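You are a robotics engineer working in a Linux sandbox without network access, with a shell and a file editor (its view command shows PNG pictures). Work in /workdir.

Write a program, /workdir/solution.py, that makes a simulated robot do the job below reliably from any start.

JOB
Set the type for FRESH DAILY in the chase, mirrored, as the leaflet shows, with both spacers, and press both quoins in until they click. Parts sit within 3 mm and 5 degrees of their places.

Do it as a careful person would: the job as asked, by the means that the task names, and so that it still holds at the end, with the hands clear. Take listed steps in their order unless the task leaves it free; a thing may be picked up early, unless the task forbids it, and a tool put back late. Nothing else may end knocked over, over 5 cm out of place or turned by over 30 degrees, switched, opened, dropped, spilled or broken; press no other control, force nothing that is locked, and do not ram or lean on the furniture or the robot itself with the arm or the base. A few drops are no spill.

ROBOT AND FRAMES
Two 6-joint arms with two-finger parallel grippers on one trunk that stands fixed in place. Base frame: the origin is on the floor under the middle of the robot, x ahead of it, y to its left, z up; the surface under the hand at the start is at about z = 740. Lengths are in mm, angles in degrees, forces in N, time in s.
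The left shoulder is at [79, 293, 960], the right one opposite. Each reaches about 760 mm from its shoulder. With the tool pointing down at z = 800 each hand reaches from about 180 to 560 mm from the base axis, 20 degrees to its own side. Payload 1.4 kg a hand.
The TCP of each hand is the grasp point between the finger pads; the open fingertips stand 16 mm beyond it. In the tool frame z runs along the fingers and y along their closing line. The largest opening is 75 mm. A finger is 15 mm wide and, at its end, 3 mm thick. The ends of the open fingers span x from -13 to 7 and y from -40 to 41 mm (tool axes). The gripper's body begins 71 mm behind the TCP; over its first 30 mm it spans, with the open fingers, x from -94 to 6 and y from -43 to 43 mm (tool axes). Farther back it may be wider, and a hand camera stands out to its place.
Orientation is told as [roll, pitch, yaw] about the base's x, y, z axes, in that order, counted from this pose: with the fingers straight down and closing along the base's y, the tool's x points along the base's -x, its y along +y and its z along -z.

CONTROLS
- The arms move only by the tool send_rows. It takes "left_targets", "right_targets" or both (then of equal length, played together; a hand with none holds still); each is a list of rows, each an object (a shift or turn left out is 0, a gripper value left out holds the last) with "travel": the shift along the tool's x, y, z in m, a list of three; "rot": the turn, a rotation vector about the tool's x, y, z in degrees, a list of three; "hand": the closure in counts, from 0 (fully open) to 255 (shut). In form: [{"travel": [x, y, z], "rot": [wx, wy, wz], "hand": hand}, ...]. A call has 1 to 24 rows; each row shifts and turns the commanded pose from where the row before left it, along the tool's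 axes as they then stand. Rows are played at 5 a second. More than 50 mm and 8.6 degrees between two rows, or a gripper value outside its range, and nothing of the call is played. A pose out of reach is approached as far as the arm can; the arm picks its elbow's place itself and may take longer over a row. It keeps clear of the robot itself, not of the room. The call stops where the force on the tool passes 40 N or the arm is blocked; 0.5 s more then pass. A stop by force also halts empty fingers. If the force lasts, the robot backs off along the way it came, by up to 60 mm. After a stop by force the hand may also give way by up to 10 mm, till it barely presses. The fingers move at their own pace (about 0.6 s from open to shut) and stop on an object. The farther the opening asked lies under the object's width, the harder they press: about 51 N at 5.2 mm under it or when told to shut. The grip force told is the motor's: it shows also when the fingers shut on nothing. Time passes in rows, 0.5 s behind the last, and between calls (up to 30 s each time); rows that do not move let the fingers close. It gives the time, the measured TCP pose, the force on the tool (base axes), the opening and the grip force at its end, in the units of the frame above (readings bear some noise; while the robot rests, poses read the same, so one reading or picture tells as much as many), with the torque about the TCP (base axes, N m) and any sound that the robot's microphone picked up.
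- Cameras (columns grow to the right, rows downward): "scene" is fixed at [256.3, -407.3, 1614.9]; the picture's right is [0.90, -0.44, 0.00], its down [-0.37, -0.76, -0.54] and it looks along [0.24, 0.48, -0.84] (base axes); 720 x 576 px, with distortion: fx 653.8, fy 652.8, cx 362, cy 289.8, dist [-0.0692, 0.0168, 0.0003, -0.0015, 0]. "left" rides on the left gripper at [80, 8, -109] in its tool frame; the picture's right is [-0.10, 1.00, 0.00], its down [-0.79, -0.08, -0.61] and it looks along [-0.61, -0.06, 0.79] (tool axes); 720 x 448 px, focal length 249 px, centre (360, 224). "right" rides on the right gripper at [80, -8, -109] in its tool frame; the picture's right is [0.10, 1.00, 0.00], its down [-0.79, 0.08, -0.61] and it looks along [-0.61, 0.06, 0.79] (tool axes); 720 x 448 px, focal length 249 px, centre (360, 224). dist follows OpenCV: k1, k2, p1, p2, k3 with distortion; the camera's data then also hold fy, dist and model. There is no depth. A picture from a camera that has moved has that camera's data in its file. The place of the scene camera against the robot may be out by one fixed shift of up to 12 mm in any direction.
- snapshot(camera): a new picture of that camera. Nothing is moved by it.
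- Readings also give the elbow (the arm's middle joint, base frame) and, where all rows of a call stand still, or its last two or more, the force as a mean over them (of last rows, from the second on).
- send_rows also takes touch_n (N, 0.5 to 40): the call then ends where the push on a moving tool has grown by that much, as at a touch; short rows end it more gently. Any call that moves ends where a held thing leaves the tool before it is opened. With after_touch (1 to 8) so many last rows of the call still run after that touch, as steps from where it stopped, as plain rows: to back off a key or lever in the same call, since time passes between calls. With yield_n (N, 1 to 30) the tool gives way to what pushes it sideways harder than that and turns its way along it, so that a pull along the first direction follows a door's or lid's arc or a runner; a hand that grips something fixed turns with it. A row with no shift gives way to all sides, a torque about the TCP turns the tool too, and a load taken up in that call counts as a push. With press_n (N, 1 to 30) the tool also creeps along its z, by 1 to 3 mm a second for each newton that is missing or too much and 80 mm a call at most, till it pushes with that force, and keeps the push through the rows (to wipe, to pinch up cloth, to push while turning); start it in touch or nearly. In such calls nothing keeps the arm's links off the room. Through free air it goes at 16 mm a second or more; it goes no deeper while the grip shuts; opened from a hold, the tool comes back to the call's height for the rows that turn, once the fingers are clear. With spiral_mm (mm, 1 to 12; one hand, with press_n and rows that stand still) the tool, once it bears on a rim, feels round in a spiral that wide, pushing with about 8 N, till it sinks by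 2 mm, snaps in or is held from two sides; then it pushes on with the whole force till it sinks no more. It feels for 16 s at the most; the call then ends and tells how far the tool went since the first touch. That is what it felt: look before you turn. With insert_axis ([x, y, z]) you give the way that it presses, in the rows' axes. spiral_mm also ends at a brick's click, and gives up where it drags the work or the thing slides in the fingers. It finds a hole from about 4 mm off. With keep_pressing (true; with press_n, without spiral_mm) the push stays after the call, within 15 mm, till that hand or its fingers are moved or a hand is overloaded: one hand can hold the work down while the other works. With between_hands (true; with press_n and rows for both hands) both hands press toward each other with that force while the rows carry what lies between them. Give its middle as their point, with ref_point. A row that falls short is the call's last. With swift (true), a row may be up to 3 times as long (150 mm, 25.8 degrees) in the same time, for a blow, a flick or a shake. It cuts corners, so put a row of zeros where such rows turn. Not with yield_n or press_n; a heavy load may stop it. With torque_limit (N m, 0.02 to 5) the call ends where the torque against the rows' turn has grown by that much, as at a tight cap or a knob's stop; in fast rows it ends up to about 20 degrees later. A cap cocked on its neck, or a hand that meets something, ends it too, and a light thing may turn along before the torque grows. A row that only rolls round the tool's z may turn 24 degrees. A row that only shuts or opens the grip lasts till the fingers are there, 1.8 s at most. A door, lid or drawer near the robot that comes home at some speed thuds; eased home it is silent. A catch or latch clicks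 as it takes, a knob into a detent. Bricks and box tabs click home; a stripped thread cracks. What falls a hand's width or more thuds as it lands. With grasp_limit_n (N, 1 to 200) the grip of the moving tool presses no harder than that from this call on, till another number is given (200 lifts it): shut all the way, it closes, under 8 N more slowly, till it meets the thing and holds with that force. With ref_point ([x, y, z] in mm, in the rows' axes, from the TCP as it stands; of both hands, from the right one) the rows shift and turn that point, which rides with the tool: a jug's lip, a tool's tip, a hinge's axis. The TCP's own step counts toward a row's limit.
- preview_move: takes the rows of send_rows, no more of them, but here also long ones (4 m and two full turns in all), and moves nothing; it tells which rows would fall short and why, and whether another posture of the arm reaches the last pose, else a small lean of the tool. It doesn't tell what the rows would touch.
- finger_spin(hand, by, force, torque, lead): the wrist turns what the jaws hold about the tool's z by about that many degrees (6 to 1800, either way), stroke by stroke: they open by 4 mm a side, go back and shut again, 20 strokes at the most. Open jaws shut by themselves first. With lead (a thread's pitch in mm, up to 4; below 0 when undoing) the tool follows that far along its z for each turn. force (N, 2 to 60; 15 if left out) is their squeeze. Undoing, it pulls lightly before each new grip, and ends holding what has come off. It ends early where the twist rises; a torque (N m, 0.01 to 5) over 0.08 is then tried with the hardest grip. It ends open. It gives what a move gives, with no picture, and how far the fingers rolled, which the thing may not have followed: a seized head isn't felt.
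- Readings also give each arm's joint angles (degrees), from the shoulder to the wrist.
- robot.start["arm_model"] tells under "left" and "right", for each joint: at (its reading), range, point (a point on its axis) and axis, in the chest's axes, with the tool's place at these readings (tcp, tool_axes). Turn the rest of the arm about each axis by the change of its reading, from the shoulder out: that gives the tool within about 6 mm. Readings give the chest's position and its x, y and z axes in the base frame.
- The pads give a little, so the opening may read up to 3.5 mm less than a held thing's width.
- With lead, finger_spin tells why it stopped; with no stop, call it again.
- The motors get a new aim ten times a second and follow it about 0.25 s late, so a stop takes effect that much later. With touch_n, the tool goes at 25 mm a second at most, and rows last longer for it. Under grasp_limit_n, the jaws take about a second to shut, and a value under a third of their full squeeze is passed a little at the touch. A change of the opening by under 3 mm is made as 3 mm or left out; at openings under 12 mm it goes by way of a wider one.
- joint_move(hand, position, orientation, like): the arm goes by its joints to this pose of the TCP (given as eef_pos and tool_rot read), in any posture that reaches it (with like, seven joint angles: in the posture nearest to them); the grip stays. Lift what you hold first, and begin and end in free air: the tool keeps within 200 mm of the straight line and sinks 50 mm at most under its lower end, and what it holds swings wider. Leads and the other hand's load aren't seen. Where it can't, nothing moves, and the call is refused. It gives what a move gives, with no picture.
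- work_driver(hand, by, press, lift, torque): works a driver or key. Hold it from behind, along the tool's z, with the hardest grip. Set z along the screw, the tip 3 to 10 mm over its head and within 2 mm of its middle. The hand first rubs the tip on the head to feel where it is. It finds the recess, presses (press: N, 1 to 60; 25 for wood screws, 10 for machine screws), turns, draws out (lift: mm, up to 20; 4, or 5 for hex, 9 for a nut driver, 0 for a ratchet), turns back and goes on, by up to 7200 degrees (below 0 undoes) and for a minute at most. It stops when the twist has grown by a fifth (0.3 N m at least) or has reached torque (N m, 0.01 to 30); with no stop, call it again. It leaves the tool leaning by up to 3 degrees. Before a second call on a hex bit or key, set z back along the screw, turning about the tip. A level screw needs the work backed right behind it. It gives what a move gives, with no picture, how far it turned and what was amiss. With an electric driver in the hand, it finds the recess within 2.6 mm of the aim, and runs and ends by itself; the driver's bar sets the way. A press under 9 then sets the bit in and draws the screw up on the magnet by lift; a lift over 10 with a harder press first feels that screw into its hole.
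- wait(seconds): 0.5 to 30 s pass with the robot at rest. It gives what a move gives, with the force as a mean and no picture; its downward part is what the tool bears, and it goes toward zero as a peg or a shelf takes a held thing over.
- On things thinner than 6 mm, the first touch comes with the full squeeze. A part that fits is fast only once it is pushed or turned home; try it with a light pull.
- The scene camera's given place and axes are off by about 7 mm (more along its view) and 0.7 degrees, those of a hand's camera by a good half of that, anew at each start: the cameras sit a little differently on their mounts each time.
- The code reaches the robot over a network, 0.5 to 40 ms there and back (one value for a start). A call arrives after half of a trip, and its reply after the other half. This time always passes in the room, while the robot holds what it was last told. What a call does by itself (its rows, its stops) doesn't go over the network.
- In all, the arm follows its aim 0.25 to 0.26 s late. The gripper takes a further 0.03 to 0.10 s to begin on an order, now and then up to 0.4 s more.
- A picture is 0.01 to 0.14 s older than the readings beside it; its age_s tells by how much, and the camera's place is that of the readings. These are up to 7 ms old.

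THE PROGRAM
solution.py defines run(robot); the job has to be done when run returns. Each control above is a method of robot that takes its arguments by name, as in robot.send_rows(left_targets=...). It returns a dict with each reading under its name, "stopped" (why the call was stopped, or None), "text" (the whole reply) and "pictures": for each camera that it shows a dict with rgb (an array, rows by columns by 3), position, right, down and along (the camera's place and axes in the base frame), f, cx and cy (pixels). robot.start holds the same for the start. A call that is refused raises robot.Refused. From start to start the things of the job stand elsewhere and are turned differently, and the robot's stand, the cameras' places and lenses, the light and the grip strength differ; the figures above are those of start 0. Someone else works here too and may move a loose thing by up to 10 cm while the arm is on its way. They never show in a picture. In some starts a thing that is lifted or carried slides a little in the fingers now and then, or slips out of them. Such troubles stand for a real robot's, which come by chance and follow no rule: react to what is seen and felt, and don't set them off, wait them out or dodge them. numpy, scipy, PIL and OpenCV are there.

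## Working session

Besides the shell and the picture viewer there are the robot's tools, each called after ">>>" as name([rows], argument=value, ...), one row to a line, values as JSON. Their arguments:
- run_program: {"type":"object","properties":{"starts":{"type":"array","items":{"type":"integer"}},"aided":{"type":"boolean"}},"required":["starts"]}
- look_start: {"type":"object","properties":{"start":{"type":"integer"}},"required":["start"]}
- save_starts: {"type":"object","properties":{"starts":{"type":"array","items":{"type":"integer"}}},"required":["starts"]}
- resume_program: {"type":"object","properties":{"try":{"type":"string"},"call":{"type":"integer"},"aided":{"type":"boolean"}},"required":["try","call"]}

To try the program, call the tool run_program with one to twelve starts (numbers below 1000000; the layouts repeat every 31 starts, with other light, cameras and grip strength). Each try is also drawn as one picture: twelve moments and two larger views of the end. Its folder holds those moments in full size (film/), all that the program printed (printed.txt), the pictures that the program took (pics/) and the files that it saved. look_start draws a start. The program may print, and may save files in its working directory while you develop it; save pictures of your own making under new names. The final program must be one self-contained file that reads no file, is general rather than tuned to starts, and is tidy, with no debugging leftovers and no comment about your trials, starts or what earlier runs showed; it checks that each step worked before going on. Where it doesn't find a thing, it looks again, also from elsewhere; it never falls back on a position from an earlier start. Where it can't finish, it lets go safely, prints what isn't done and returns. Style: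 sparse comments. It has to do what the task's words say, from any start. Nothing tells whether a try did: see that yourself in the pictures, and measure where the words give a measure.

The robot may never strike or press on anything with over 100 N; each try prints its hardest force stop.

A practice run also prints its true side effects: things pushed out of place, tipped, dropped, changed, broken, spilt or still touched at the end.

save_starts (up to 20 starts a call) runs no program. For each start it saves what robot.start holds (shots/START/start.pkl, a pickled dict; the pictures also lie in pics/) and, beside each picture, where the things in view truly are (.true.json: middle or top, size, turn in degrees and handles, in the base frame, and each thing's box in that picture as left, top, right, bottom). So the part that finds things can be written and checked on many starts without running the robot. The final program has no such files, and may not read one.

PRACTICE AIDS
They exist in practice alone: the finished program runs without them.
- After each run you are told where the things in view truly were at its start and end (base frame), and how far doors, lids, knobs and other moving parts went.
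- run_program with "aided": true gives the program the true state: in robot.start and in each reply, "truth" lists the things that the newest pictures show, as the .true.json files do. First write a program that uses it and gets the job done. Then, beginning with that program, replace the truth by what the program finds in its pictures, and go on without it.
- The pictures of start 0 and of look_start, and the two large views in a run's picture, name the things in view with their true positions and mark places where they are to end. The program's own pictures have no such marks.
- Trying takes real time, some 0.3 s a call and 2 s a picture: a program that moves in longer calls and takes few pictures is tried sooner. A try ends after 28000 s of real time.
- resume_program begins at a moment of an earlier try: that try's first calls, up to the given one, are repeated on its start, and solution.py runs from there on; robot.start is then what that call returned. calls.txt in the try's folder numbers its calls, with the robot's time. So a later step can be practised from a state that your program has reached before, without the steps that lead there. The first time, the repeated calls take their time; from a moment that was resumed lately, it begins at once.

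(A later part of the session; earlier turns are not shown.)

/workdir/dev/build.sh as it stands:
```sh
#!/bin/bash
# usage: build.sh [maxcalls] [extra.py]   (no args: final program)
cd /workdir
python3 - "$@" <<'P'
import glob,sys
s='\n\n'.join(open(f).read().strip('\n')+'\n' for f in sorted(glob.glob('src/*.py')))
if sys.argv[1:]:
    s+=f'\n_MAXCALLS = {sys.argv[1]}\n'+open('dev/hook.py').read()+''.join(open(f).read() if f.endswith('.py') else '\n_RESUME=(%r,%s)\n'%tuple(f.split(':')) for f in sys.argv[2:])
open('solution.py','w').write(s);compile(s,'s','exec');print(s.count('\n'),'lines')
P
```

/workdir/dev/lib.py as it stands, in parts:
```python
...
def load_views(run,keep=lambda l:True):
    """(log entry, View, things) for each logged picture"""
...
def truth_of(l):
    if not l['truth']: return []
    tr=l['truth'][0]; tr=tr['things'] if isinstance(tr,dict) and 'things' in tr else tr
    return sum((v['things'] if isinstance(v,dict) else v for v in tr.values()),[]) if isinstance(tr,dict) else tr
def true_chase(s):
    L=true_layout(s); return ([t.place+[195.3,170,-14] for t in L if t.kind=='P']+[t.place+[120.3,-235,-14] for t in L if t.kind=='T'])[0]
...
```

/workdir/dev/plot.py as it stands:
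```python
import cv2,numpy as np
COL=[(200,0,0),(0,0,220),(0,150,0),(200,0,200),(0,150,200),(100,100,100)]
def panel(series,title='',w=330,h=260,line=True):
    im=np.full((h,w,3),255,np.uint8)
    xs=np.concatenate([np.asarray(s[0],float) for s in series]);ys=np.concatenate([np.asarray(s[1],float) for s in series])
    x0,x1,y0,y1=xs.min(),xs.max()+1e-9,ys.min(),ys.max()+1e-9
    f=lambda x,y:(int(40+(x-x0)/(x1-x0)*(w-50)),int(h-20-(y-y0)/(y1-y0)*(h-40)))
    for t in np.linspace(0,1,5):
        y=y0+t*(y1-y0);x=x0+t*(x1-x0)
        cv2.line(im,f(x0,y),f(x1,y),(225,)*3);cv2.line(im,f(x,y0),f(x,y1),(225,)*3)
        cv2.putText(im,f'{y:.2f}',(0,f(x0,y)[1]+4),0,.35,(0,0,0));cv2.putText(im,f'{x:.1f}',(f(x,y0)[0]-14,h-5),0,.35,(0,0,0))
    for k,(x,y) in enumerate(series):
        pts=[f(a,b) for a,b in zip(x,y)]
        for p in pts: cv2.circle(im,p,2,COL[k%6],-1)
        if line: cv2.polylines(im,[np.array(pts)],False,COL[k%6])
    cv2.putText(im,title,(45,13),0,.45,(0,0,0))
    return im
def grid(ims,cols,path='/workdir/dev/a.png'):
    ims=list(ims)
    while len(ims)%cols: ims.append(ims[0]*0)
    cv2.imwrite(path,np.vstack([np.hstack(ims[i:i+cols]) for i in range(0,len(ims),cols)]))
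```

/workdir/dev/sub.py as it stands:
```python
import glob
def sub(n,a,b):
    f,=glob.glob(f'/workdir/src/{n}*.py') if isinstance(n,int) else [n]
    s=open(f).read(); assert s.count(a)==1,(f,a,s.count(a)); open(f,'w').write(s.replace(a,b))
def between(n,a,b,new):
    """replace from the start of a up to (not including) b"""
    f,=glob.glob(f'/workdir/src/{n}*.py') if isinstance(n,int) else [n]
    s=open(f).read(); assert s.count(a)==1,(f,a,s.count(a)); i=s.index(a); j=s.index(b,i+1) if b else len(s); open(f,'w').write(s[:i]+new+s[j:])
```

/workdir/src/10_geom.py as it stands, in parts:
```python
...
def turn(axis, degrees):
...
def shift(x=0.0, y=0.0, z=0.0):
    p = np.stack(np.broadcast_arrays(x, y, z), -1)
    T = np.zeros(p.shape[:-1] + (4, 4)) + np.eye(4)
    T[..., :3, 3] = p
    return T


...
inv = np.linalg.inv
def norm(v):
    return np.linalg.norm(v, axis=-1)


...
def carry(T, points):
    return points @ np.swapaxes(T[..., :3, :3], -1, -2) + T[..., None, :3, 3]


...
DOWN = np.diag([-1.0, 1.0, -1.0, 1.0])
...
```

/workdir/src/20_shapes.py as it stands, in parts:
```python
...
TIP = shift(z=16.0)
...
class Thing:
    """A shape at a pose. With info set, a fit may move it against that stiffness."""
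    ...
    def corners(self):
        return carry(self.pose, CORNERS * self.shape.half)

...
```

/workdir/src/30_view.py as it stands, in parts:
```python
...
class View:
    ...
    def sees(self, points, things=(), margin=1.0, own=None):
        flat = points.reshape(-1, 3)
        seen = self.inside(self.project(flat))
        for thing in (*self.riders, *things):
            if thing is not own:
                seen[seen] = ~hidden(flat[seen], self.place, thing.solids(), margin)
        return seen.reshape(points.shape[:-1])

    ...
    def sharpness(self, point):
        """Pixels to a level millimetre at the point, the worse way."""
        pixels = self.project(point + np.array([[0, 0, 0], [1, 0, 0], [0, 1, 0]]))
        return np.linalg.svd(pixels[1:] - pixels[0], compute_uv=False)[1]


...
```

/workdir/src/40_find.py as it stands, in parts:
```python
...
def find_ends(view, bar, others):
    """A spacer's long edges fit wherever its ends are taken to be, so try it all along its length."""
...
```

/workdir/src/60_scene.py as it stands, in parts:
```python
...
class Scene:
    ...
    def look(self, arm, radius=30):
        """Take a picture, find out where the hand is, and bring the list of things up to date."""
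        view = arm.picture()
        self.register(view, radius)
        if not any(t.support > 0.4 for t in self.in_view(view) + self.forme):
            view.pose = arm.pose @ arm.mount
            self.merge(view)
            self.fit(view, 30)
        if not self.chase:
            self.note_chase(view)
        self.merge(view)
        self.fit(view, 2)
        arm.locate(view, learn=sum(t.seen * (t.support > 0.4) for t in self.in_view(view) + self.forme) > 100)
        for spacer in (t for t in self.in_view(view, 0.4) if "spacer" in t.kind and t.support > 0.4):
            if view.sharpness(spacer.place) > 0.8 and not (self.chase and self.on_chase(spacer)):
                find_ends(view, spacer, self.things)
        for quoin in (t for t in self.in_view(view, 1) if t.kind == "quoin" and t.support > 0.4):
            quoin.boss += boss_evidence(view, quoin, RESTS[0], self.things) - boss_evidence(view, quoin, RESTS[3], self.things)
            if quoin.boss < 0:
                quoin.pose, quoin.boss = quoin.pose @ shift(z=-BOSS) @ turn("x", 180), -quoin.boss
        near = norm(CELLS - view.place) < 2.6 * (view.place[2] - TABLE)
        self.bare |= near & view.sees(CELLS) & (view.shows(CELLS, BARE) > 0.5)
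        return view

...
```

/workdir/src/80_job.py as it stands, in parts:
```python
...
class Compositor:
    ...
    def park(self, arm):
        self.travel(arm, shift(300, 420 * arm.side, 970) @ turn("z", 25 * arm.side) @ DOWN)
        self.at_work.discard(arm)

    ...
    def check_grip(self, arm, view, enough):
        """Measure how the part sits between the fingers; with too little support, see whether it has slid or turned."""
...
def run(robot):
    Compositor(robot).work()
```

```bash
cd /workdir && cat > dev/tends3.py <<'E'
from lib import *
import types
from multiprocessing import Pool
def job(run):
    out=[]; c=true_chase(int(run.split('start')[1]))
    for l,v,ts in load_views(run,lambda l:l['tag']=='look' and l['held'] and 'spacer' in l['held'][0] and l['truth']):
        kind,ref=l['held']; t=[t for t in truth_of(l) if t['name']==kind]
        if not t or norm((ref[:3,3]-ts[0].place)[:2])>80: continue
        err=carry(inv(ts[0].pose),ref[:3,3])[0]-(np.array(t[0]['centre'])-c)
        if norm(err)>2.5: print('skip',run,l['n'],err); continue
        part=v.riders[1]; hand=l['pose']@inv(l['mount'])
        arm=types.SimpleNamespace(pose=hand,held=part,opening=l['opening'])
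        comp=types.SimpleNamespace(scene=types.SimpleNamespace(things=ts))
        along=np.eye(3)[part.shape.half.argmax()]
        def ends():
            part.pose=hand@arm.grip; find_ends(v,part,ts); arm.grip=inv(hand)@part.pose
        def chk(): Compositor.check_grip(comp,arm,v,0.6)
        g0=inv(hand)@ref
        for name,g in [(f's{abs(d)}',g0@shift(*d*along)) for d in (0,-4,4,-8,8,-12,12)]+[(f't{abs(a)}',TIP@turn('y',a)@inv(TIP)@g0) for a in (-3,3,-8,8)]+[('z',shift(z=d)@g0) for d in (-3,)]:
            res=[]
            for order in ((chk,ends),(ends,chk),(ends,chk,ends)):
                arm.grip=g
                for f in order: f()
                res.append((norm(part.corners()-Thing(kind,ref).corners()).max(),part.support))
            out.append((kind,name,res))
    return out
runs=[r for r in sorted(glob.glob('runs/0[23]*')) if r>='runs/027' and os.path.exists(r+'/log.pkl') and '031' not in r]
with Pool(4) as p: rows=sum(p.map(job,runs),[])
pickle.dump(rows,open('/tmp/ends3.pkl','wb'))
for kind in ('short spacer','long spacer'):
    for name in ('s0','s4','s8','s12','t3','t8','z'):
        R=np.array([r for k,n,r in rows if k==kind and n==name])
        pick=[np.where(R[:,1,1]+h>R[:,0,1],R[:,1,0],R[:,0,0]) for h in (0,0.03)]
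        E=np.c_[R[...,0],np.array(pick).T]
        print(kind,name,len(R),'mean',E.mean(0),'>2.5',(E>2.5).sum(0))
E
nproc; time python3 dev/tends3.py
```

```text
2
skip runs/032_start54 41 [-5.65  0.32  3.45]
skip runs/032_start54 175 [-5.72 -0.18  3.27]
skip runs/032_start54 177 [-5.29 -0.1   3.3 ]
skip runs/027_start13 42 [-2.41 -0.22  1.11]
short spacer s0 23 mean [0.4  0.45 1.04 0.41 0.45] >2.5 [0 0 1 0 0]
short spacer s4 46 mean [1.58 0.43 1.04 1.01 0.87] >2.5 [2 0 2 2 2]
short spacer s8 46 mean [2.07 0.43 1.04 1.13 0.91] >2.5 [12  0  2  5  3]
short spacer s12 46 mean [1.76 0.45 1.04 0.77 0.76] >2.5 [6 0 2 1 1]
short spacer t3 46 mean [3.78 4.64 4.64 4.45 4.58] >2.5 [42 44 44 43 43]
short spacer t8 46 mean [4.28 4.18 4.18 4.22 4.18] >2.5 [18 18 18 18 18]
short spacer z 23 mean [2.56 3.61 3.61 2.61 2.97] >2.5 [15 18 18 15 15]
long spacer s0 30 mean [0.25 0.24 0.25 0.26 0.24] >2.5 [0 0 0 0 0]
long spacer s4 60 mean [1.29 1.31 1.32 1.19 1.31] >2.5 [7 7 7 6 7]
long spacer s8 60 mean [1.   1.14 1.12 0.92 1.14] >2.5 [3 6 5 4 6]
long spacer s12 60 mean [1.27 1.06 1.07 1.21 1.14] >2.5 [5 4 4 5 5]
long spacer t3 60 mean [3.13 3.66 3.87 3.17 3.51] >2.5 [30 52 52 31 41]
long spacer t8 60 mean [ 9.43 10.56 10.8   9.59  9.7 ] >2.5 [50 54 54 50 50]
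long spacer z 30 mean [2.21 2.23 2.23 2.16 2.16] >2.5 [20 19 19 19 19]
real	1m11.645s
user	2m17.826s
sys	0m0.348s
```

```bash
cd /workdir && python3 - <<'E'
import sys; sys.path.insert(0,'dev')
from sub import *
sub(60,'view.sharpness(spacer.place) > 0.8','view.sharpness(spacer.place) > 0.6')
sub(80,'shift(300, 420 * arm.side, 970) @ turn("z", 25 * arm.side) @ DOWN','shift(300, 420 * arm.side, 970) @ DOWN')
E
cat > dev/tends4.py <<'E'
from lib import *
from multiprocessing import Pool
def job(run):
    out=[]; c=true_chase(int(run.split('start')[1]))
    def keep(l): return l['tag']=='look' and l['nforme'] and any('spacer' in t[0] for t in l['things'][l['nforme']:])
    for l,v,ts in load_views(run,keep):
        for t,(k,T,s,n) in list(zip(ts,l['things']))[l['nforme']:]:
            if 'spacer' in k and s>0.4 and 0.6<v.sharpness(t.place)<=0.8 and v.sees(t.corners()).mean()>=0.4:
                find_ends(v,t,ts); out.append((run[5:],l['n'],k[0],round(float(s),2),round(float(t.support),2),round(float(norm(t.place-T[:3,3])),1),round(float(v.sees(t.corners()).mean()),2)))
    return out
runs=[r for r in sorted(glob.glob('runs/0[23]*')) if r>='runs/027' and os.path.exists(r+'/log.pkl') and '031' not in r]
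with Pool(2) as p: rows=sum(p.map(job,runs),[])
print(len(rows)); [print(r) for r in rows if r[5]>2]
E
python3 dev/tends4.py
```

```text
77
('027_start14', 12, 'l', 0.74, 0.88, 8.5, 1.0)
('032_start54', 29, 's', 0.57, 0.82, 12.3, 1.0)
```

```bash
cd /workdir && mkdir -p bak/033 && cp src/*.py bak/033/ && bash dev/build.sh && grep -c "_wrap\|pickle\|truth" solution.py; head -30 solution.py
```

```text
2145 lines
0
"""Sets FRESH DAILY in the chase and locks it with the two quoins.

Lengths are in mm, angles in degrees, poses are 4 x 4 matrices in the base frame.
"""
import collections
import functools
import itertools
import re

import cv2
import numpy as np
from scipy.spatial.transform import Rotation

TABLE = 740.0
UP = np.array([0.0, 0.0, 1.0])


# ---------------------------------------------------------------- poses

def turn(axis, degrees):
    a = np.radians(degrees)
    i, j = {"x": (1, 2), "y": (2, 0), "z": (0, 1)}[axis]
    T = np.zeros(np.shape(a) + (4, 4)) + np.eye(4)
    T[..., i, i] = T[..., j, j] = np.cos(a)
    T[..., j, i], T[..., i, j] = np.sin(a), -np.sin(a)
    return T


def shift(x=0.0, y=0.0, z=0.0):
    p = np.stack(np.broadcast_arrays(x, y, z), -1)
```

>>> run_program(starts=[200,201,202,203,204,205,206,207,208,209,210,211])

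```text
start 200: the program ran to its end; ended at 990 s after 995 calls; force stops 0; side effects: none; picture: runs/033_start200/film.png
truly, at the start (base frame, mm): letter f block middle [452.0, 25.0, 754.0], turned 128.0 degrees; letter r block middle [450.0, 86.0, 754.0], turned -97.0 degrees; letter e block middle [473.0, -289.0, 754.0], turned -178.0 degrees; letter s block middle [592.0, 158.0, 754.0], turned 39.0 degrees; letter h block middle [476.0, 258.0, 754.0], turned 78.0 degrees; letter d block middle [327.0, 170.0, 754.0], turned 23.0 degrees; letter a block middle [550.0, -276.0, 754.0], turned -36.0 degrees; letter i block middle [593.0, -220.0, 754.0], turned -113.0 degrees; letter l block middle [613.0, 274.0, 754.0], turned -62.0 degrees; letter y block middle [584.0, 91.0, 754.0], turned -23.0 degrees; long spacer middle [370.0, -76.0, 746.0], turned 170.0 degrees; short spacer middle [372.0, -184.0, 746.0], turned 81.0 degrees; spring quoin middle [385.0, -293.0, 749.0], turned 84.0 degrees; spring quoin middle [461.0, -142.0, 749.0], turned 177.0 degrees; letter p block middle [345.0, -248.0, 754.0], turned -90.0 degrees; letter t block middle [420.0, 157.0, 754.0], turned -96.0 degrees
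truly, at the end (base frame, mm): letter f block middle [568.0, -113.0, 762.0], turned -90.0 degrees; letter r block middle [568.0, -89.0, 762.0], turned -90.0 degrees; letter e block middle [568.0, -64.0, 762.0], turned -90.0 degrees; letter s block middle [568.0, -40.0, 762.0], turned 90.0 degrees; letter h block middle [568.0, -13.0, 762.0], turned 90.0 degrees; letter d block middle [513.0, -111.0, 762.0], turned -90.0 degrees; letter a block middle [513.0, -82.0, 762.0], turned -90.0 degrees; letter i block middle [513.0, -60.0, 762.0], turned -90.0 degrees; letter l block middle [513.0, -41.0, 762.0], turned -90.0 degrees; letter y block middle [513.0, -14.0, 762.0], turned -90.0 degrees; long spacer middle [541.0, -59.0, 754.0], turned 90.0 degrees; short spacer middle [541.0, -131.0, 754.0], turned 90.0 degrees; spring quoin middle [517.0, -148.0, 760.0], turned 90.0 degrees; spring quoin middle [563.0, -148.0, 760.0], turned 89.0 degrees; letter p block middle [345.0, -248.0, 754.0], turned -90.0 degrees; green work t-shirt middle [585.0, 553.0, 781.0], its own corners (two of the hem, then the upper outer ends) [[449.0, 597.0, 742.0], [585.0, 571.0, 741.0], [499.0, 476.0, 743.0], [515.0, 631.0, 741.0]], the middle of its top edge [724.0, 544.0, 749.0], 13% lying open

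start 201: the program ran to its end; ended at 891 s after 836 calls; force stops 0; side effects: none; picture: runs/033_start201/film.png
truly, at the start (base frame, mm): letter f block middle [354.0, -334.0, 754.0], turned 56.0 degrees; letter r block middle [401.0, -4.0, 754.0], turned -55.0 degrees; letter e block middle [574.0, -215.0, 754.0], turned -16.0 degrees; letter s block middle [279.0, -241.0, 754.0], turned 119.0 degrees; letter h block middle [434.0, 74.0, 754.0], turned -111.0 degrees; letter d block middle [511.0, 172.0, 754.0], turned -54.0 degrees; letter a block middle [399.0, -213.0, 754.0], turned -90.0 degrees; letter i block middle [469.0, -383.0, 754.0], turned 93.0 degrees; letter l block middle [313.0, 37.0, 754.0], turned -109.0 degrees; letter y block middle [575.0, -137.0, 754.0], turned -106.0 degrees; long spacer middle [339.0, -117.0, 746.0], turned -75.0 degrees; short spacer middle [579.0, -47.0, 746.0], turned -159.0 degrees; spring quoin middle [530.0, -323.0, 749.0], turned 166.0 degrees; spring quoin middle [462.0, -328.0, 749.0], turned -64.0 degrees; letter p block middle [295.0, -298.0, 754.0], turned -90.0 degrees; letter t block middle [370.0, 107.0, 754.0], turned -96.0 degrees
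truly, at the end (base frame, mm): letter f block middle [518.0, -164.0, 762.0], turned -90.0 degrees; letter r block middle [518.0, -140.0, 762.0], turned -90.0 degrees; letter e block middle [518.0, -115.0, 762.0], turned -90.0 degrees; letter s block middle [518.0, -91.0, 762.0], turned -90.0 degrees; letter h block middle [518.0, -63.0, 762.0], turned -90.0 degrees; letter d block middle [462.0, -161.0, 762.0], turned -90.0 degrees; letter a block middle [462.0, -133.0, 762.0], turned -90.0 degrees; letter i block middle [462.0, -111.0, 762.0], turned -90.0 degrees; letter l block middle [462.0, -92.0, 762.0], turned -90.0 degrees; letter y block middle [463.0, -64.0, 762.0], turned -90.0 degrees; long spacer middle [491.0, -108.0, 754.0], turned -90.0 degrees; short spacer middle [491.0, -182.0, 754.0], turned -90.0 degrees; spring quoin middle [467.0, -198.0, 760.0], turned -91.0 degrees; spring quoin middle [513.0, -198.0, 760.0], turned 90.0 degrees; letter p block middle [295.0, -298.0, 754.0], turned -90.0 degrees; green work t-shirt middle [535.0, 503.0, 781.0], its own corners (two of the hem, then the upper outer ends) [[399.0, 547.0, 742.0], [535.0, 521.0, 741.0], [449.0, 426.0, 743.0], [465.0, 582.0, 741.0]], the middle of its top edge [674.0, 494.0, 749.0], 13% lying open

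start 202: the program ran to its end; ended at 956 s after 874 calls; force stops 0; side effects: none; picture: runs/033_start202/film.png
truly, at the start (base frame, mm): letter f block middle [426.0, -122.0, 754.0], turned 78.0 degrees; letter r block middle [472.0, 204.0, 754.0], turned 168.0 degrees; letter e block middle [420.0, -226.0, 754.0], turned 5.0 degrees; letter s block middle [372.0, 144.0, 754.0], turned -4.0 degrees; letter h block middle [314.0, 150.0, 754.0], turned 64.0 degrees; letter d block middle [483.0, 280.0, 754.0], turned -8.0 degrees; letter a block middle [586.0, 280.0, 754.0], turned -174.0 degrees; letter i block middle [297.0, -28.0, 754.0], turned -87.0 degrees; letter l block middle [607.0, 156.0, 754.0], turned -8.0 degrees; letter y block middle [473.0, 88.0, 754.0], turned -177.0 degrees; long spacer middle [401.0, -20.0, 746.0], turned -43.0 degrees; short spacer middle [504.0, -251.0, 746.0], turned -42.0 degrees; spring quoin middle [632.0, -161.0, 749.0], turned 46.0 degrees; spring quoin middle [592.0, -242.0, 749.0], turned 120.0 degrees; letter t block middle [420.0, 207.0, 754.0], turned -96.0 degrees; letter p block middle [345.0, -198.0, 754.0], turned -90.0 degrees
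truly, at the end (base frame, mm): letter f block middle [568.0, -63.0, 762.0], turned -90.0 degrees; letter r block middle [568.0, -39.0, 762.0], turned -90.0 degrees; letter e block middle [568.0, -15.0, 762.0], turned -90.0 degrees; letter s block middle [568.0, 9.0, 762.0], turned -90.0 degrees; letter h block middle [568.0, 36.0, 762.0], turned -90.0 degrees; letter d block middle [512.0, -61.0, 762.0], turned -90.0 degrees; letter a block middle [512.0, -33.0, 762.0], turned -90.0 degrees; letter i block middle [512.0, -10.0, 762.0], turned -90.0 degrees; letter l block middle [513.0, 8.0, 762.0], turned -90.0 degrees; letter y block middle [513.0, 36.0, 762.0], turned -90.0 degrees; long spacer middle [541.0, -9.0, 754.0], turned -90.0 degrees; short spacer middle [540.0, -81.0, 754.0], turned -90.0 degrees; spring quoin middle [563.0, -98.0, 760.0], turned -90.0 degrees; spring quoin middle [517.0, -98.0, 760.0], turned -90.0 degrees; letter p block middle [345.0, -198.0, 754.0], turned -90.0 degrees; letter t block middle [420.0, 207.0, 754.0], turned -96.0 degrees

start 203: the program ran to its end; ended at 865 s after 770 calls; force stops 0; side effects: none; picture: runs/033_start203/film.png
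truly, at the start (base frame, mm): letter f block middle [401.0, -118.0, 754.0], turned 140.0 degrees; letter r block middle [291.0, 336.0, 754.0], turned -178.0 degrees; letter e block middle [492.0, -136.0, 754.0], turned 124.0 degrees; letter s block middle [554.0, 170.0, 754.0], turned 36.0 degrees; letter h block middle [357.0, 336.0, 754.0], turned 106.0 degrees; letter d block middle [387.0, 27.0, 754.0], turned 20.0 degrees; letter a block middle [282.0, 121.0, 754.0], turned -98.0 degrees; letter i block middle [435.0, -173.0, 754.0], turned -126.0 degrees; letter l block middle [346.0, 171.0, 754.0], turned -137.0 degrees; letter y block middle [532.0, 236.0, 754.0], turned -66.0 degrees; long spacer middle [342.0, -12.0, 746.0], turned -89.0 degrees; short spacer middle [285.0, -20.0, 746.0], turned -171.0 degrees; spring quoin middle [413.0, 155.0, 749.0], turned -97.0 degrees; spring quoin middle [575.0, 42.0, 749.0], turned 16.0 degrees; letter t block middle [370.0, 257.0, 754.0], turned -96.0 degrees; letter p block middle [295.0, -148.0, 754.0], turned -90.0 degrees
truly, at the end (base frame, mm): letter f block middle [518.0, -13.0, 762.0], turned -90.0 degrees; letter r block middle [518.0, 11.0, 762.0], turned -90.0 degrees; letter e block middle [518.0, 36.0, 762.0], turned -90.0 degrees; letter s block middle [518.0, 60.0, 762.0], turned -90.0 degrees; letter h block middle [518.0, 86.0, 762.0], turned 90.0 degrees; letter d block middle [462.0, -11.0, 762.0], turned -90.0 degrees; letter a block middle [462.0, 18.0, 762.0], turned -90.0 degrees; letter i block middle [462.0, 40.0, 762.0], turned -90.0 degrees; letter l block middle [463.0, 59.0, 762.0], turned -90.0 degrees; letter y block middle [462.0, 85.0, 762.0], turned -91.0 degrees; long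 spacer middle [491.0, 42.0, 754.0], turned -90.0 degrees; short spacer middle [490.0, -31.0, 754.0], turned 90.0 degrees; spring quoin middle [467.0, -48.0, 760.0], turned 90.0 degrees; spring quoin middle [513.0, -48.0, 760.0], turned -91.0 degrees; letter t block middle [370.0, 257.0, 754.0], turned -96.0 degrees; letter p block middle [295.0, -148.0, 754.0], turned -90.0 degrees

start 204: the program ran to its end; ended at 900 s after 860 calls; force stops 0; side effects: none; picture: runs/033_start204/film.png
truly, at the start (base frame, mm): letter f block middle [239.0, -6.0, 754.0], turned -164.0 degrees; letter r block middle [416.0, 285.0, 754.0], turned -177.0 degrees; letter e block middle [311.0, -136.0, 754.0], turned -117.0 degrees; letter s block middle [345.0, 267.0, 754.0], turned 9.0 degrees; letter h block middle [532.0, -54.0, 754.0], turned -99.0 degrees; letter d block middle [462.0, 150.0, 754.0], turned 135.0 degrees; letter a block middle [294.0, 139.0, 754.0], turned -41.0 degrees; letter i block middle [230.0, -158.0, 754.0], turned -94.0 degrees; letter l block middle [347.0, 74.0, 754.0], turned -173.0 degrees; letter y block middle [233.0, 178.0, 754.0], turned -72.0 degrees; long spacer middle [306.0, -27.0, 746.0], turned -79.0 degrees; short spacer middle [506.0, -192.0, 746.0], turned -140.0 degrees; spring quoin middle [252.0, -263.0, 749.0], turned -71.0 degrees; spring quoin middle [388.0, -211.0, 749.0], turned -148.0 degrees; letter t block middle [320.0, 207.0, 754.0], turned -96.0 degrees; letter p block middle [245.0, -198.0, 754.0], turned -90.0 degrees
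truly, at the end (base frame, mm): letter f block middle [468.0, -63.0, 762.0], turned -90.0 degrees; letter r block middle [468.0, -39.0, 762.0], turned -90.0 degrees; letter e block middle [468.0, -14.0, 762.0], turned -90.0 degrees; letter s block middle [468.0, 10.0, 762.0], turned -90.0 degrees; letter h block middle [468.0, 37.0, 762.0], turned -90.0 degrees; letter d block middle [412.0, -60.0, 762.0], turned -90.0 degrees; letter a block middle [413.0, -32.0, 762.0], turned -90.0 degrees; letter i block middle [413.0, -10.0, 762.0], turned -90.0 degrees; letter l block middle [413.0, 9.0, 762.0], turned -90.0 degrees; letter y block middle [413.0, 35.0, 762.0], turned -90.0 degrees; long spacer middle [441.0, -9.0, 754.0], turned -90.0 degrees; short spacer middle [441.0, -81.0, 754.0], turned -90.0 degrees; spring quoin middle [463.0, -98.0, 760.0], turned 91.0 degrees; spring quoin middle [417.0, -98.0, 760.0], turned -91.0 degrees; letter t block middle [320.0, 207.0, 754.0], turned -96.0 degrees; letter p block middle [245.0, -198.0, 754.0], turned -90.0 degrees

start 205: the program ran to its end; ended at 815 s after 750 calls; force stops 0; side effects: none; picture: runs/033_start205/film.png
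truly, at the start (base frame, mm): letter f block middle [401.0, -288.0, 754.0], turned -16.0 degrees; letter r block middle [422.0, -16.0, 754.0], turned 90.0 degrees; letter e block middle [341.0, -355.0, 754.0], turned -52.0 degrees; letter s block middle [347.0, -1.0, 754.0], turned -166.0 degrees; letter h block middle [515.0, 32.0, 754.0], turned -99.0 degrees; letter d block middle [378.0, 57.0, 754.0], turned 92.0 degrees; letter a block middle [459.0, 77.0, 754.0], turned -163.0 degrees; letter i block middle [274.0, -74.0, 754.0], turned -31.0 degrees; letter l block middle [553.0, 107.0, 754.0], turned -166.0 degrees; letter y block middle [432.0, 148.0, 754.0], turned -59.0 degrees; long spacer middle [366.0, -119.0, 746.0], turned -51.0 degrees; short spacer middle [300.0, -199.0, 746.0], turned -90.0 degrees; spring quoin middle [453.0, -285.0, 749.0], turned -169.0 degrees; spring quoin middle [549.0, -329.0, 749.0], turned -172.0 degrees; letter p block middle [295.0, -298.0, 754.0], turned -90.0 degrees; green work t-shirt middle [535.0, 503.0, 781.0], its own corners (two of the hem, then the upper outer ends) [[399.0, 547.0, 742.0], [535.0, 521.0, 741.0], [449.0, 426.0, 743.0], [465.0, 581.0, 741.0]], the middle of its top edge [674.0, 494.0, 749.0], 13% lying open
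truly, at the end (base frame, mm): letter f block middle [518.0, -163.0, 762.0], turned -90.0 degrees; letter r block middle [518.0, -139.0, 762.0], turned -90.0 degrees; letter e block middle [518.0, -114.0, 762.0], turned -90.0 degrees; letter s block middle [518.0, -90.0, 762.0], turned -90.0 degrees; letter h block middle [518.0, -64.0, 762.0], turned -89.0 degrees; letter d block middle [463.0, -160.0, 762.0], turned -90.0 degrees; letter a block middle [463.0, -132.0, 762.0], turned -90.0 degrees; letter i block middle [463.0, -110.0, 762.0], turned 90.0 degrees; letter l block middle [463.0, -91.0, 762.0], turned -91.0 degrees; letter y block middle [463.0, -64.0, 762.0], turned -90.0 degrees; long spacer middle [491.0, -108.0, 754.0], turned 90.0 degrees; short spacer middle [490.0, -181.0, 754.0], turned -90.0 degrees; spring quoin middle [513.0, -198.0, 760.0], turned -89.0 degrees; spring quoin middle [467.0, -198.0, 760.0], turned -90.0 degrees; letter p block middle [295.0, -298.0, 754.0], turned -90.0 degrees; green work t-shirt middle [535.0, 503.0, 781.0], its own corners (two of the hem, then the upper outer ends) [[399.0, 547.0, 742.0], [535.0, 521.0, 741.0], [449.0, 426.0, 743.0], [465.0, 581.0, 741.0]], the middle of its top edge [674.0, 494.0, 749.0], 13% lying open

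start 206: the program ran to its end; ended at 1295 s after 1233 calls; force stops 0; side effects: none; picture: runs/033_start206/film.png
truly, at the start (base frame, mm): letter f block middle [704.0, -215.0, 754.0], turned 79.0 degrees; letter r block middle [559.0, 189.0, 754.0], turned 78.0 degrees; letter e block middle [583.0, -211.0, 754.0], turned -77.0 degrees; letter s block middle [525.0, 106.0, 754.0], turned 20.0 degrees; letter h block middle [586.0, 320.0, 754.0], turned 98.0 degrees; letter d block middle [378.0, -36.0, 754.0], turned -24.0 degrees; letter a block middle [469.0, 99.0, 754.0], turned 143.0 degrees; letter i block middle [378.0, -156.0, 754.0], turned 95.0 degrees; letter l block middle [361.0, 238.0, 754.0], turned 75.0 degrees; letter y block middle [494.0, 344.0, 754.0], turned -120.0 degrees; long spacer middle [495.0, -166.0, 746.0], turned -110.0 degrees; short spacer middle [462.0, -12.0, 746.0], turned -38.0 degrees; spring quoin middle [681.0, -80.0, 749.0], turned -13.0 degrees; spring quoin middle [502.0, -284.0, 749.0], turned -103.0 degrees; letter p block middle [395.0, -198.0, 754.0], turned -90.0 degrees; letter t block middle [470.0, 207.0, 754.0], turned -96.0 degrees
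truly, at the end (base frame, mm): letter f block middle [618.0, -63.0, 762.0], turned -90.0 degrees; letter r block middle [618.0, -39.0, 762.0], turned -90.0 degrees; letter e block middle [618.0, -14.0, 762.0], turned -90.0 degrees; letter s block middle [618.0, 10.0, 762.0], turned 90.0 degrees; letter h block middle [618.0, 37.0, 762.0], turned 90.0 degrees; letter d block middle [564.0, -61.0, 762.0], turned -90.0 degrees; letter a block middle [563.0, -32.0, 762.0], turned -90.0 degrees; letter i block middle [562.0, -10.0, 762.0], turned 90.0 degrees; letter l block middle [562.0, 9.0, 762.0], turned -90.0 degrees; letter y block middle [563.0, 36.0, 762.0], turned -89.0 degrees; long spacer middle [591.0, -9.0, 754.0], turned -90.0 degrees; short spacer middle [591.0, -81.0, 754.0], turned -90.0 degrees; spring quoin middle [567.0, -98.0, 760.0], turned 89.0 degrees; spring quoin middle [613.0, -98.0, 760.0], turned -90.0 degrees; letter p block middle [395.0, -198.0, 754.0], turned -90.0 degrees; letter t block middle [470.0, 207.0, 754.0], turned -96.0 degrees
Trying again: quoin is no longer where it was
Trying again: quoin is no longer where it was
Trying again: quoin is no longer where it was
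Trying again: quoin is no longer where it was

start 207: the program ran to its end; ended at 958 s after 914 calls; force stops 0; side effects: none; picture: runs/033_start207/film.png
truly, at the start (base frame, mm): letter f block middle [380.0, 95.0, 754.0], turned -93.0 degrees; letter r block middle [497.0, 185.0, 754.0], turned -70.0 degrees; letter e block middle [388.0, -160.0, 754.0], turned 106.0 degrees; letter s block middle [277.0, 77.0, 754.0], turned 82.0 degrees; letter h block middle [545.0, -3.0, 754.0], turned -1.0 degrees; letter d block middle [246.0, -3.0, 754.0], turned 124.0 degrees; letter a block middle [522.0, 101.0, 754.0], turned -80.0 degrees; letter i block middle [465.0, -288.0, 754.0], turned -100.0 degrees; letter l block middle [233.0, 139.0, 754.0], turned 162.0 degrees; letter y block middle [359.0, 318.0, 754.0], turned 44.0 degrees; long spacer middle [306.0, -103.0, 746.0], turned -86.0 degrees; short spacer middle [546.0, -216.0, 746.0], turned -5.0 degrees; spring quoin middle [539.0, -108.0, 749.0], turned 47.0 degrees; spring quoin middle [342.0, 149.0, 749.0], turned 172.0 degrees; letter t block middle [320.0, 207.0, 754.0], turned -96.0 degrees; letter p block middle [245.0, -198.0, 754.0], turned -90.0 degrees
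truly, at the end (base frame, mm): letter f block middle [468.0, -63.0, 762.0], turned -90.0 degrees; letter r block middle [468.0, -39.0, 762.0], turned -90.0 degrees; letter e block middle [468.0, -14.0, 762.0], turned -90.0 degrees; letter s block middle [468.0, 10.0, 762.0], turned 90.0 degrees; letter h block middle [468.0, 37.0, 762.0], turned -90.0 degrees; letter d block middle [412.0, -61.0, 762.0], turned -90.0 degrees; letter a block middle [413.0, -32.0, 762.0], turned -90.0 degrees; letter i block middle [412.0, -10.0, 762.0], turned -90.0 degrees; letter l block middle [413.0, 9.0, 762.0], turned -90.0 degrees; letter y block middle [412.0, 36.0, 762.0], turned -90.0 degrees; long spacer middle [441.0, -8.0, 754.0], turned -90.0 degrees; short spacer middle [440.0, -81.0, 754.0], turned 90.0 degrees; spring quoin middle [463.0, -98.0, 760.0], turned -90.0 degrees; spring quoin middle [417.0, -98.0, 760.0], turned 90.0 degrees; letter t block middle [320.0, 207.0, 754.0], turned -96.0 degrees; letter p block middle [245.0, -198.0, 754.0], turned -90.0 degrees

start 208: the program ran to its end; ended at 796 s after 731 calls; force stops 0; side effects: none; picture: runs/033_start208/film.png
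truly, at the start (base frame, mm): letter f block middle [298.0, -109.0, 754.0], turned 176.0 degrees; letter r block middle [313.0, 69.0, 754.0], turned 156.0 degrees; letter e block middle [310.0, -327.0, 754.0], turned -71.0 degrees; letter s block middle [372.0, 36.0, 754.0], turned 0.0 degrees; letter h block middle [532.0, -31.0, 754.0], turned 11.0 degrees; letter d block middle [245.0, 162.0, 754.0], turned -80.0 degrees; letter a block middle [385.0, 281.0, 754.0], turned -43.0 degrees; letter i block middle [474.0, -243.0, 754.0], turned 126.0 degrees; letter l block middle [251.0, 98.0, 754.0], turned 32.0 degrees; letter y block middle [471.0, 88.0, 754.0], turned 4.0 degrees; long spacer middle [371.0, -245.0, 746.0], turned 178.0 degrees; short spacer middle [222.0, -98.0, 746.0], turned -54.0 degrees; spring quoin middle [238.0, 6.0, 749.0], turned -157.0 degrees; spring quoin middle [356.0, -98.0, 749.0], turned 13.0 degrees; letter t block middle [320.0, 157.0, 754.0], turned -96.0 degrees; letter p block middle [245.0, -248.0, 754.0], turned -90.0 degrees
truly, at the end (base frame, mm): letter f block middle [468.0, -113.0, 762.0], turned -90.0 degrees; letter r block middle [468.0, -89.0, 762.0], turned -90.0 degrees; letter e block middle [468.0, -64.0, 762.0], turned -90.0 degrees; letter s block middle [468.0, -40.0, 762.0], turned 90.0 degrees; letter h block middle [468.0, -13.0, 762.0], turned 89.0 degrees; letter d block middle [412.0, -110.0, 762.0], turned -90.0 degrees; letter a block middle [412.0, -82.0, 762.0], turned -90.0 degrees; letter i block middle [413.0, -60.0, 762.0], turned -90.0 degrees; letter l block middle [414.0, -41.0, 762.0], turned -90.0 degrees; letter y block middle [412.0, -14.0, 762.0], turned -90.0 degrees; long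 spacer middle [441.0, -58.0, 754.0], turned -90.0 degrees; short spacer middle [440.0, -131.0, 754.0], turned -90.0 degrees; spring quoin middle [417.0, -148.0, 760.0], turned 90.0 degrees; spring quoin middle [463.0, -148.0, 760.0], turned -90.0 degrees; letter p block middle [245.0, -248.0, 754.0], turned -90.0 degrees; green work t-shirt middle [485.0, 553.0, 781.0], its own corners (two of the hem, then the upper outer ends) [[349.0, 597.0, 742.0], [485.0, 571.0, 741.0], [399.0, 476.0, 743.0], [415.0, 631.0, 741.0]], the middle of its top edge [624.0, 544.0, 749.0], 13% lying open

start 209: the program ran to its end; ended at 1168 s after 1036 calls; force stops 0; side effects: none; picture: runs/033_start209/film.png
truly, at the start (base frame, mm): letter f block middle [432.0, -79.0, 754.0], turned 28.0 degrees; letter r block middle [659.0, 93.0, 754.0], turned -109.0 degrees; letter e block middle [676.0, -85.0, 754.0], turned -20.0 degrees; letter s block middle [541.0, 225.0, 754.0], turned 28.0 degrees; letter h block middle [362.0, 128.0, 754.0], turned 159.0 degrees; letter d block middle [473.0, 109.0, 754.0], turned 29.0 degrees; letter a block middle [394.0, 253.0, 754.0], turned -151.0 degrees; letter i block middle [653.0, -243.0, 754.0], turned 98.0 degrees; letter l block middle [492.0, -98.0, 754.0], turned -85.0 degrees; letter y block middle [619.0, 194.0, 754.0], turned -97.0 degrees; long spacer middle [502.0, -195.0, 746.0], turned -10.0 degrees; short spacer middle [381.0, 21.0, 746.0], turned 141.0 degrees; spring quoin middle [522.0, -263.0, 749.0], turned -147.0 degrees; spring quoin middle [351.0, -146.0, 749.0], turned -85.0 degrees; letter t block middle [470.0, 207.0, 754.0], turned -96.0 degrees; letter p block middle [395.0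, -198.0, 754.0], turned -90.0 degrees
truly, at the end (base frame, mm): letter f block middle [618.0, -63.0, 762.0], turned -90.0 degrees; letter r block middle [618.0, -39.0, 762.0], turned -90.0 degrees; letter e block middle [618.0, -14.0, 762.0], turned -90.0 degrees; letter s block middle [618.0, 10.0, 762.0], turned 90.0 degrees; letter h block middle [618.0, 37.0, 762.0], turned -90.0 degrees; letter d block middle [563.0, -60.0, 762.0], turned -90.0 degrees; letter a block middle [562.0, -32.0, 762.0], turned -90.0 degrees; letter i block middle [562.0, -10.0, 762.0], turned 90.0 degrees; letter l block middle [562.0, 9.0, 762.0], turned -90.0 degrees; letter y block middle [562.0, 36.0, 762.0], turned -90.0 degrees; long spacer middle [591.0, -8.0, 754.0], turned 90.0 degrees; short spacer middle [590.0, -81.0, 754.0], turned 90.0 degrees; spring quoin middle [567.0, -98.0, 760.0], turned -90.0 degrees; spring quoin middle [613.0, -98.0, 760.0], turned -90.0 degrees; letter p block middle [395.0, -198.0, 754.0], turned -90.0 degrees; letter t block middle [470.0, 207.0, 754.0], turned -96.0 degrees

start 210: the program ran to its end; ended at 963 s after 878 calls; force stops 0; side effects: none; picture: runs/033_start210/film.png
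truly, at the start (base frame, mm): letter f block middle [708.0, -268.0, 754.0], turned -74.0 degrees; letter r block middle [387.0, 219.0, 754.0], turned -38.0 degrees; letter e block middle [508.0, 23.0, 754.0], turned 150.0 degrees; letter s block middle [431.0, 119.0, 754.0], turned 136.0 degrees; letter h block middle [576.0, 182.0, 754.0], turned 80.0 degrees; letter d block middle [571.0, 254.0, 754.0], turned 107.0 degrees; letter a block middle [371.0, 21.0, 754.0], turned 69.0 degrees; letter i block middle [430.0, 22.0, 754.0], turned 85.0 degrees; letter l block middle [519.0, 88.0, 754.0], turned -22.0 degrees; letter y block middle [647.0, 148.0, 754.0], turned -24.0 degrees; long spacer middle [403.0, -130.0, 746.0], turned 14.0 degrees; short spacer middle [569.0, -273.0, 746.0], turned 82.0 degrees; spring quoin middle [520.0, -177.0, 749.0], turned -49.0 degrees; spring quoin middle [503.0, -99.0, 749.0], turned 25.0 degrees; letter p block middle [395.0, -198.0, 754.0], turned -90.0 degrees; letter t block middle [470.0, 207.0, 754.0], turned -96.0 degrees
truly, at the end (base frame, mm): letter f block middle [618.0, -63.0, 762.0], turned -90.0 degrees; letter r block middle [618.0, -39.0, 762.0], turned -90.0 degrees; letter e block middle [618.0, -14.0, 762.0], turned -90.0 degrees; letter s block middle [618.0, 10.0, 762.0], turned 90.0 degrees; letter h block middle [618.0, 37.0, 762.0], turned 90.0 degrees; letter d block middle [563.0, -61.0, 762.0], turned -90.0 degrees; letter a block middle [562.0, -32.0, 762.0], turned -90.0 degrees; letter i block middle [563.0, -10.0, 762.0], turned 90.0 degrees; letter l block middle [563.0, 9.0, 762.0], turned -90.0 degrees; letter y block middle [563.0, 35.0, 762.0], turned -90.0 degrees; long spacer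 middle [591.0, -9.0, 754.0], turned -90.0 degrees; short spacer middle [590.0, -81.0, 754.0], turned 90.0 degrees; spring quoin middle [613.0, -98.0, 760.0], turned 90.0 degrees; spring quoin middle [567.0, -98.0, 760.0], turned -89.0 degrees; letter p block middle [395.0, -198.0, 754.0], turned -90.0 degrees; letter t block middle [470.0, 207.0, 754.0], turned -96.0 degrees
Trying again: short spacer is no longer where it was

start 211: the program ran to its end; ended at 862 s after 803 calls; force stops 0; side effects: none; picture: runs/033_start211/film.png
truly, at the start (base frame, mm): letter f block middle [576.0, -123.0, 754.0], turned -18.0 degrees; letter r block middle [396.0, 418.0, 754.0], turned -40.0 degrees; letter e block middle [296.0, -147.0, 754.0], turned 25.0 degrees; letter s block middle [306.0, 361.0, 754.0], turned 118.0 degrees; letter h block middle [309.0, 228.0, 754.0], turned -94.0 degrees; letter d block middle [235.0, 194.0, 754.0], turned 57.0 degrees; letter a block middle [524.0, 24.0, 754.0], turned 5.0 degrees; letter i block middle [221.0, 33.0, 754.0], turned -38.0 degrees; letter l block middle [357.0, 122.0, 754.0], turned 17.0 degrees; letter y block middle [490.0, 290.0, 754.0], turned 3.0 degrees; long spacer middle [310.0, 72.0, 746.0], turned -90.0 degrees; short spacer middle [430.0, 213.0, 746.0], turned -124.0 degrees; spring quoin middle [392.0, -104.0, 749.0], turned -45.0 degrees; spring quoin middle [333.0, -34.0, 749.0], turned -106.0 degrees; letter p block middle [245.0, -98.0, 754.0], turned -90.0 degrees; letter t block middle [320.0, 307.0, 754.0], turned -96.0 degrees
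truly, at the end (base frame, mm): letter f block middle [468.0, 37.0, 762.0], turned -90.0 degrees; letter r block middle [468.0, 61.0, 762.0], turned -90.0 degrees; letter e block middle [468.0, 86.0, 762.0], turned -90.0 degrees; letter s block middle [468.0, 110.0, 762.0], turned 90.0 degrees; letter h block middle [468.0, 137.0, 762.0], turned -90.0 degrees; letter d block middle [414.0, 39.0, 762.0], turned -90.0 degrees; letter a block middle [414.0, 68.0, 762.0], turned -90.0 degrees; letter i block middle [412.0, 90.0, 762.0], turned -90.0 degrees; letter l block middle [413.0, 109.0, 762.0], turned -90.0 degrees; letter y block middle [413.0, 135.0, 762.0], turned -91.0 degrees; long spacer middle [441.0, 91.0, 754.0], turned -90.0 degrees; short spacer middle [441.0, 19.0, 754.0], turned -90.0 degrees; spring quoin middle [417.0, 2.0, 760.0], turned 90.0 degrees; spring quoin middle [463.0, 2.0, 760.0], turned -89.0 degrees; letter t block middle [320.0, 307.0, 754.0], turned -96.0 degrees; letter p block middle [245.0, -98.0, 754.0], turned -90.0 degrees
```

```bash
cd /workdir && sed -n 1,150p src/20_shapes.py
```

```text
# ---------------------------------------------------------------- shapes

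MATERIALS = WOOD, RED, DARK, BRIGHT, BRASS, BARE = range(6)
CORNERS = np.array(list(itertools.product((1, -1), repeat=3)))


def planes_of(lo, hi):
    return np.c_[np.vstack([np.eye(3), -np.eye(3)]), np.r_[-np.array(hi), lo]]


class Shape:
    """Edge samples to match with pictures, and convex solids that hide what lies behind them."""

    def __init__(self, half=(0, 0, 0), symmetries=()):
        self.half = np.array(half, float)
        self.symmetries = [np.eye(4)] + [turn(axis, 180) for axis in symmetries]
        self.points, self.tangents = np.zeros((0, 3)), np.zeros((0, 3))
        self.normals, self.across = np.zeros((0, 2, 3)), np.zeros((0, 2, 3))
        self.material, self.weights = np.zeros(0, int), np.zeros((0, 3))
        self.solids = np.zeros((0, 6, 4))

    def add_samples(self, points, **values):
        """across leads over the two faces at an edge; weights are for the first, the second or both in view."""
        for name, value in dict(values, points=points).items():
            old = getattr(self, name)
            setattr(self, name, np.concatenate([old, np.broadcast_to(value, (len(points),) + old.shape[1:])]))

    def add_edge(self, a, b, normals, across, material, weights):
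        a, b = np.array(a, float), np.array(b, float)
        length = norm(b - a)
        count = max(1, int((length - 1) / 2.5))
        along = length / 2 + (np.arange(count) - (count - 1) / 2) * 2.5
        self.add_samples(a + along[:, None] * unit(b - a), tangents=unit(b - a), normals=normals,
                         across=across, material=material, weights=weights)

    def add_solid(self, planes):
        self.solids = np.concatenate([self.solids, [planes]])

    def add_box(self, lo, hi, material, crease, bevel):
        self.add_solid(planes_of(lo, hi))
        ends, axes = np.array([lo + bevel, hi - bevel]), np.eye(3)
        size = ends[1] - ends[0]
        for (i, j), si, sj in itertools.product(((0, 1), (0, 2), (1, 2)), (0, 1), (0, 1)):
            edge = ends.copy()
            edge[:, i], edge[:, j] = ends[si, i], ends[sj, j]
            n, m = axes[i] * (2 * si - 1), axes[j] * (2 * sj - 1)
            self.add_edge(*edge, (n, m), (-m * size[j], -n * size[i]), material, (1, 1, crease))
        return self


def arc(x, y, rx, ry, start, end):
    return [(x + rx * np.cos(a), y + ry * np.sin(a)) for a in np.radians(np.linspace(start, end, 25))]


def stem(x):
    return [(x, -15), (x, 15)]


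# Each letter's block width and the middle lines of its strokes, as seen on the block (mirrored).
TYPE_CASE = {
    "F": (22, [stem(6.5), [(9, 12.5), (-9, 12.5)], [(9, 0), (-6, 0)]]),
    "R": (26, [stem(8.5), [(11, 12.5), *arc(-1, 6.25, 7.5, 6.25, 90, 270), (11, 0)], [(0, 0), (-9.5, -14)]]),
    "E": (24, [stem(7.5), [(10, 12.5), (-10, 12.5)], [(10, 0), (-7, 0)], [(10, -12.5), (-10, -12.5)]]),
    "S": (24, [arc(0, 6.25, 7.5, 6.25, 170, -90), arc(0, -6.25, 7.5, 6.25, 90, 350)]),
    "H": (28, [stem(9.5), stem(-9.5), [(12, 0), (-12, 0)]]),
    "D": (27, [stem(9), [(11.5, 12.5), *arc(3, 0, 12, 12.5, 90, 270), (11.5, -12.5)]]),
    "A": (30, [[(0, 14.3), (11, -14.3)], [(0, 14.3), (-11, -14.3)], [(7, -5), (-7, -5)]]),
    "I": (15, [stem(0)]),
    "L": (22, [stem(6.5), [(9, -12.5), (-9, -12.5)]]),
    "Y": (30, [[(0, 0), (0, -15)], [(0, -1), (11.3, 14.3)], [(0, -1), (-11.3, 14.3)]]),
    "P": (26, [stem(8.5), [(11, 12.5), *arc(-1, 5.5, 7.5, 7, 90, 270), (11, -1.5)]]),
    "T": (26, [stem(0), [(11, 12.5), (-11, 12.5)]]),
}
FACE, RELIEF = 13.8, 3.25


def glyph_picture(strokes):
    """The glyph at 10 pixels a millimetre; columns run along the block's x and rows along its y."""
    picture = np.zeros((481, 481), np.uint8)
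    for stroke in strokes:
        line = np.array(stroke, float)[:, ::-1] * [0.983, -0.983]
        steps = unit(np.diff(line, axis=0))
        side = unit(np.vstack([steps, steps[-1:]]) + np.vstack([steps[:1], steps]))[:, ::-1] * [2.33, -2.33]
        outline = np.vstack([line + side, (line - side)[::-1]])
        cv2.fillPoly(picture, [np.int32(np.round((outline + 24) * 160))], 1, shift=4)
    return picture


def letter_shape(name):
    width, strokes = TYPE_CASE[name]
    shape = Shape((18, width / 2, FACE), "z" if name in "SHI" else "")
    shape.add_box(-shape.half, shape.half - RELIEF * UP, WOOD, 0.7, 0.13)
    shape.glyph = glyph_picture(strokes)
    for contour in cv2.findContours(shape.glyph, cv2.RETR_LIST, cv2.CHAIN_APPROX_NONE)[0]:
        line = np.c_[contour[:, 0] / 10 - 24, np.full(len(contour), FACE)]
        ahead, behind = unit(np.roll(line, -10, 0) - line), unit(line - np.roll(line, 10, 0))
        keep = np.flatnonzero((ahead * behind).sum(1) > 0.93)[::16]
        tangents = unit(ahead + behind)[keep]
        outward = np.cross(UP, tangents)
        for sign in (1, -1):
            face = np.broadcast_to(sign * UP, outward.shape)
            shape.add_samples(line[keep] - (sign < 0) * RELIEF * UP, tangents=tangents,
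                              normals=np.stack([face, outward], 1), across=np.stack([-outward, -face], 1) * 5,
                              material=RED, weights=(1, 0.5, 0) if sign > 0 else (0, 0.7, 0))
    return shape


def bar_shape(half, material, bevel=0.08):
    shape = Shape(half, "xyz")
    return shape.add_box(-shape.half, shape.half, material, 0.6, bevel)


BOSS = 1.5


def quoin_shape():
    shape = Shape((19, 9, 12), "z")
    return shape.add_box(-shape.half, shape.half - BOSS * UP, BRIGHT, 1, 0.08)


BED, RIM = 8.0, 18.0
CHASE_OUT, CHASE_IN = (62.2, 95.4), (46.33, 79.45)
END_NOTCH, SIDE_NOTCH = (9.6, 85.9), (51.9, -45.8, -61.0)
CHASE_AND_LUGS = [(CORNERS + UP) * half for half in ((*CHASE_OUT, RIM / 2), (13, 119, 2))]


def chase_shape():
    (a, b), (c, d), (e, f), (g, h, k) = CHASE_OUT, CHASE_IN, END_NOTCH, SIDE_NOTCH
    shape = Shape((a, b, RIM))
    walls = [(0, f, b), (e, d, b), (c, h, b), (g, -b, b), (c, -b, k), (0, -b, -d)]
    for (x, y0, y1), s in itertools.product(walls, (1, -1)):
        shape.add_solid(planes_of((min(s * x, s * a), y0, 0), (max(s * x, s * a), y1, RIM)))
    inner = [(e, f), (e, d), (c, d), (c, h), (g, h), (g, k), (c, k), (c, -d)]
    inner += [(-x, y) for x, y in reversed(inner)]
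    for outline in ([(a, b), (-a, b), (-a, -b), (a, -b)], inner):
        for p, q in zip(outline, outline[1:] + outline[:1]):
            out = np.cross(unit(np.r_[np.subtract(q, p), 0]), UP)
            shape.add_edge((*p, RIM), (*q, RIM), (UP, out), (-10 * out, -10 * UP), DARK,
                           (1, 0, 0.2 if outline is inner else 0.8))
            if outline is inner:
                shape.add_edge((*p, BED), (*q, BED), (-UP, out), (-10 * out, 10 * UP), DARK, (0, 0.8, 0))
    return shape


SHAPES = {name: letter_shape(name) for name in TYPE_CASE}
SHAPES.update({"long spacer": bar_shape((9, 65.5, 6.45), BRASS), "short spacer": bar_shape((51, 7, 6.45), DARK, 0.16),
               "quoin": quoin_shape(), "chase": chase_shape()})

# Sections of a finger in tool axes: z, x of its front and back, y of its pad and outside from the opening.
FINGER = np.array([[16, 5.5, -5.4, 0, 2.7], [4, 5.5, -16.5, 0, 4.9], [-6, 5.6, -25.4, 0.5, 6.5],
```

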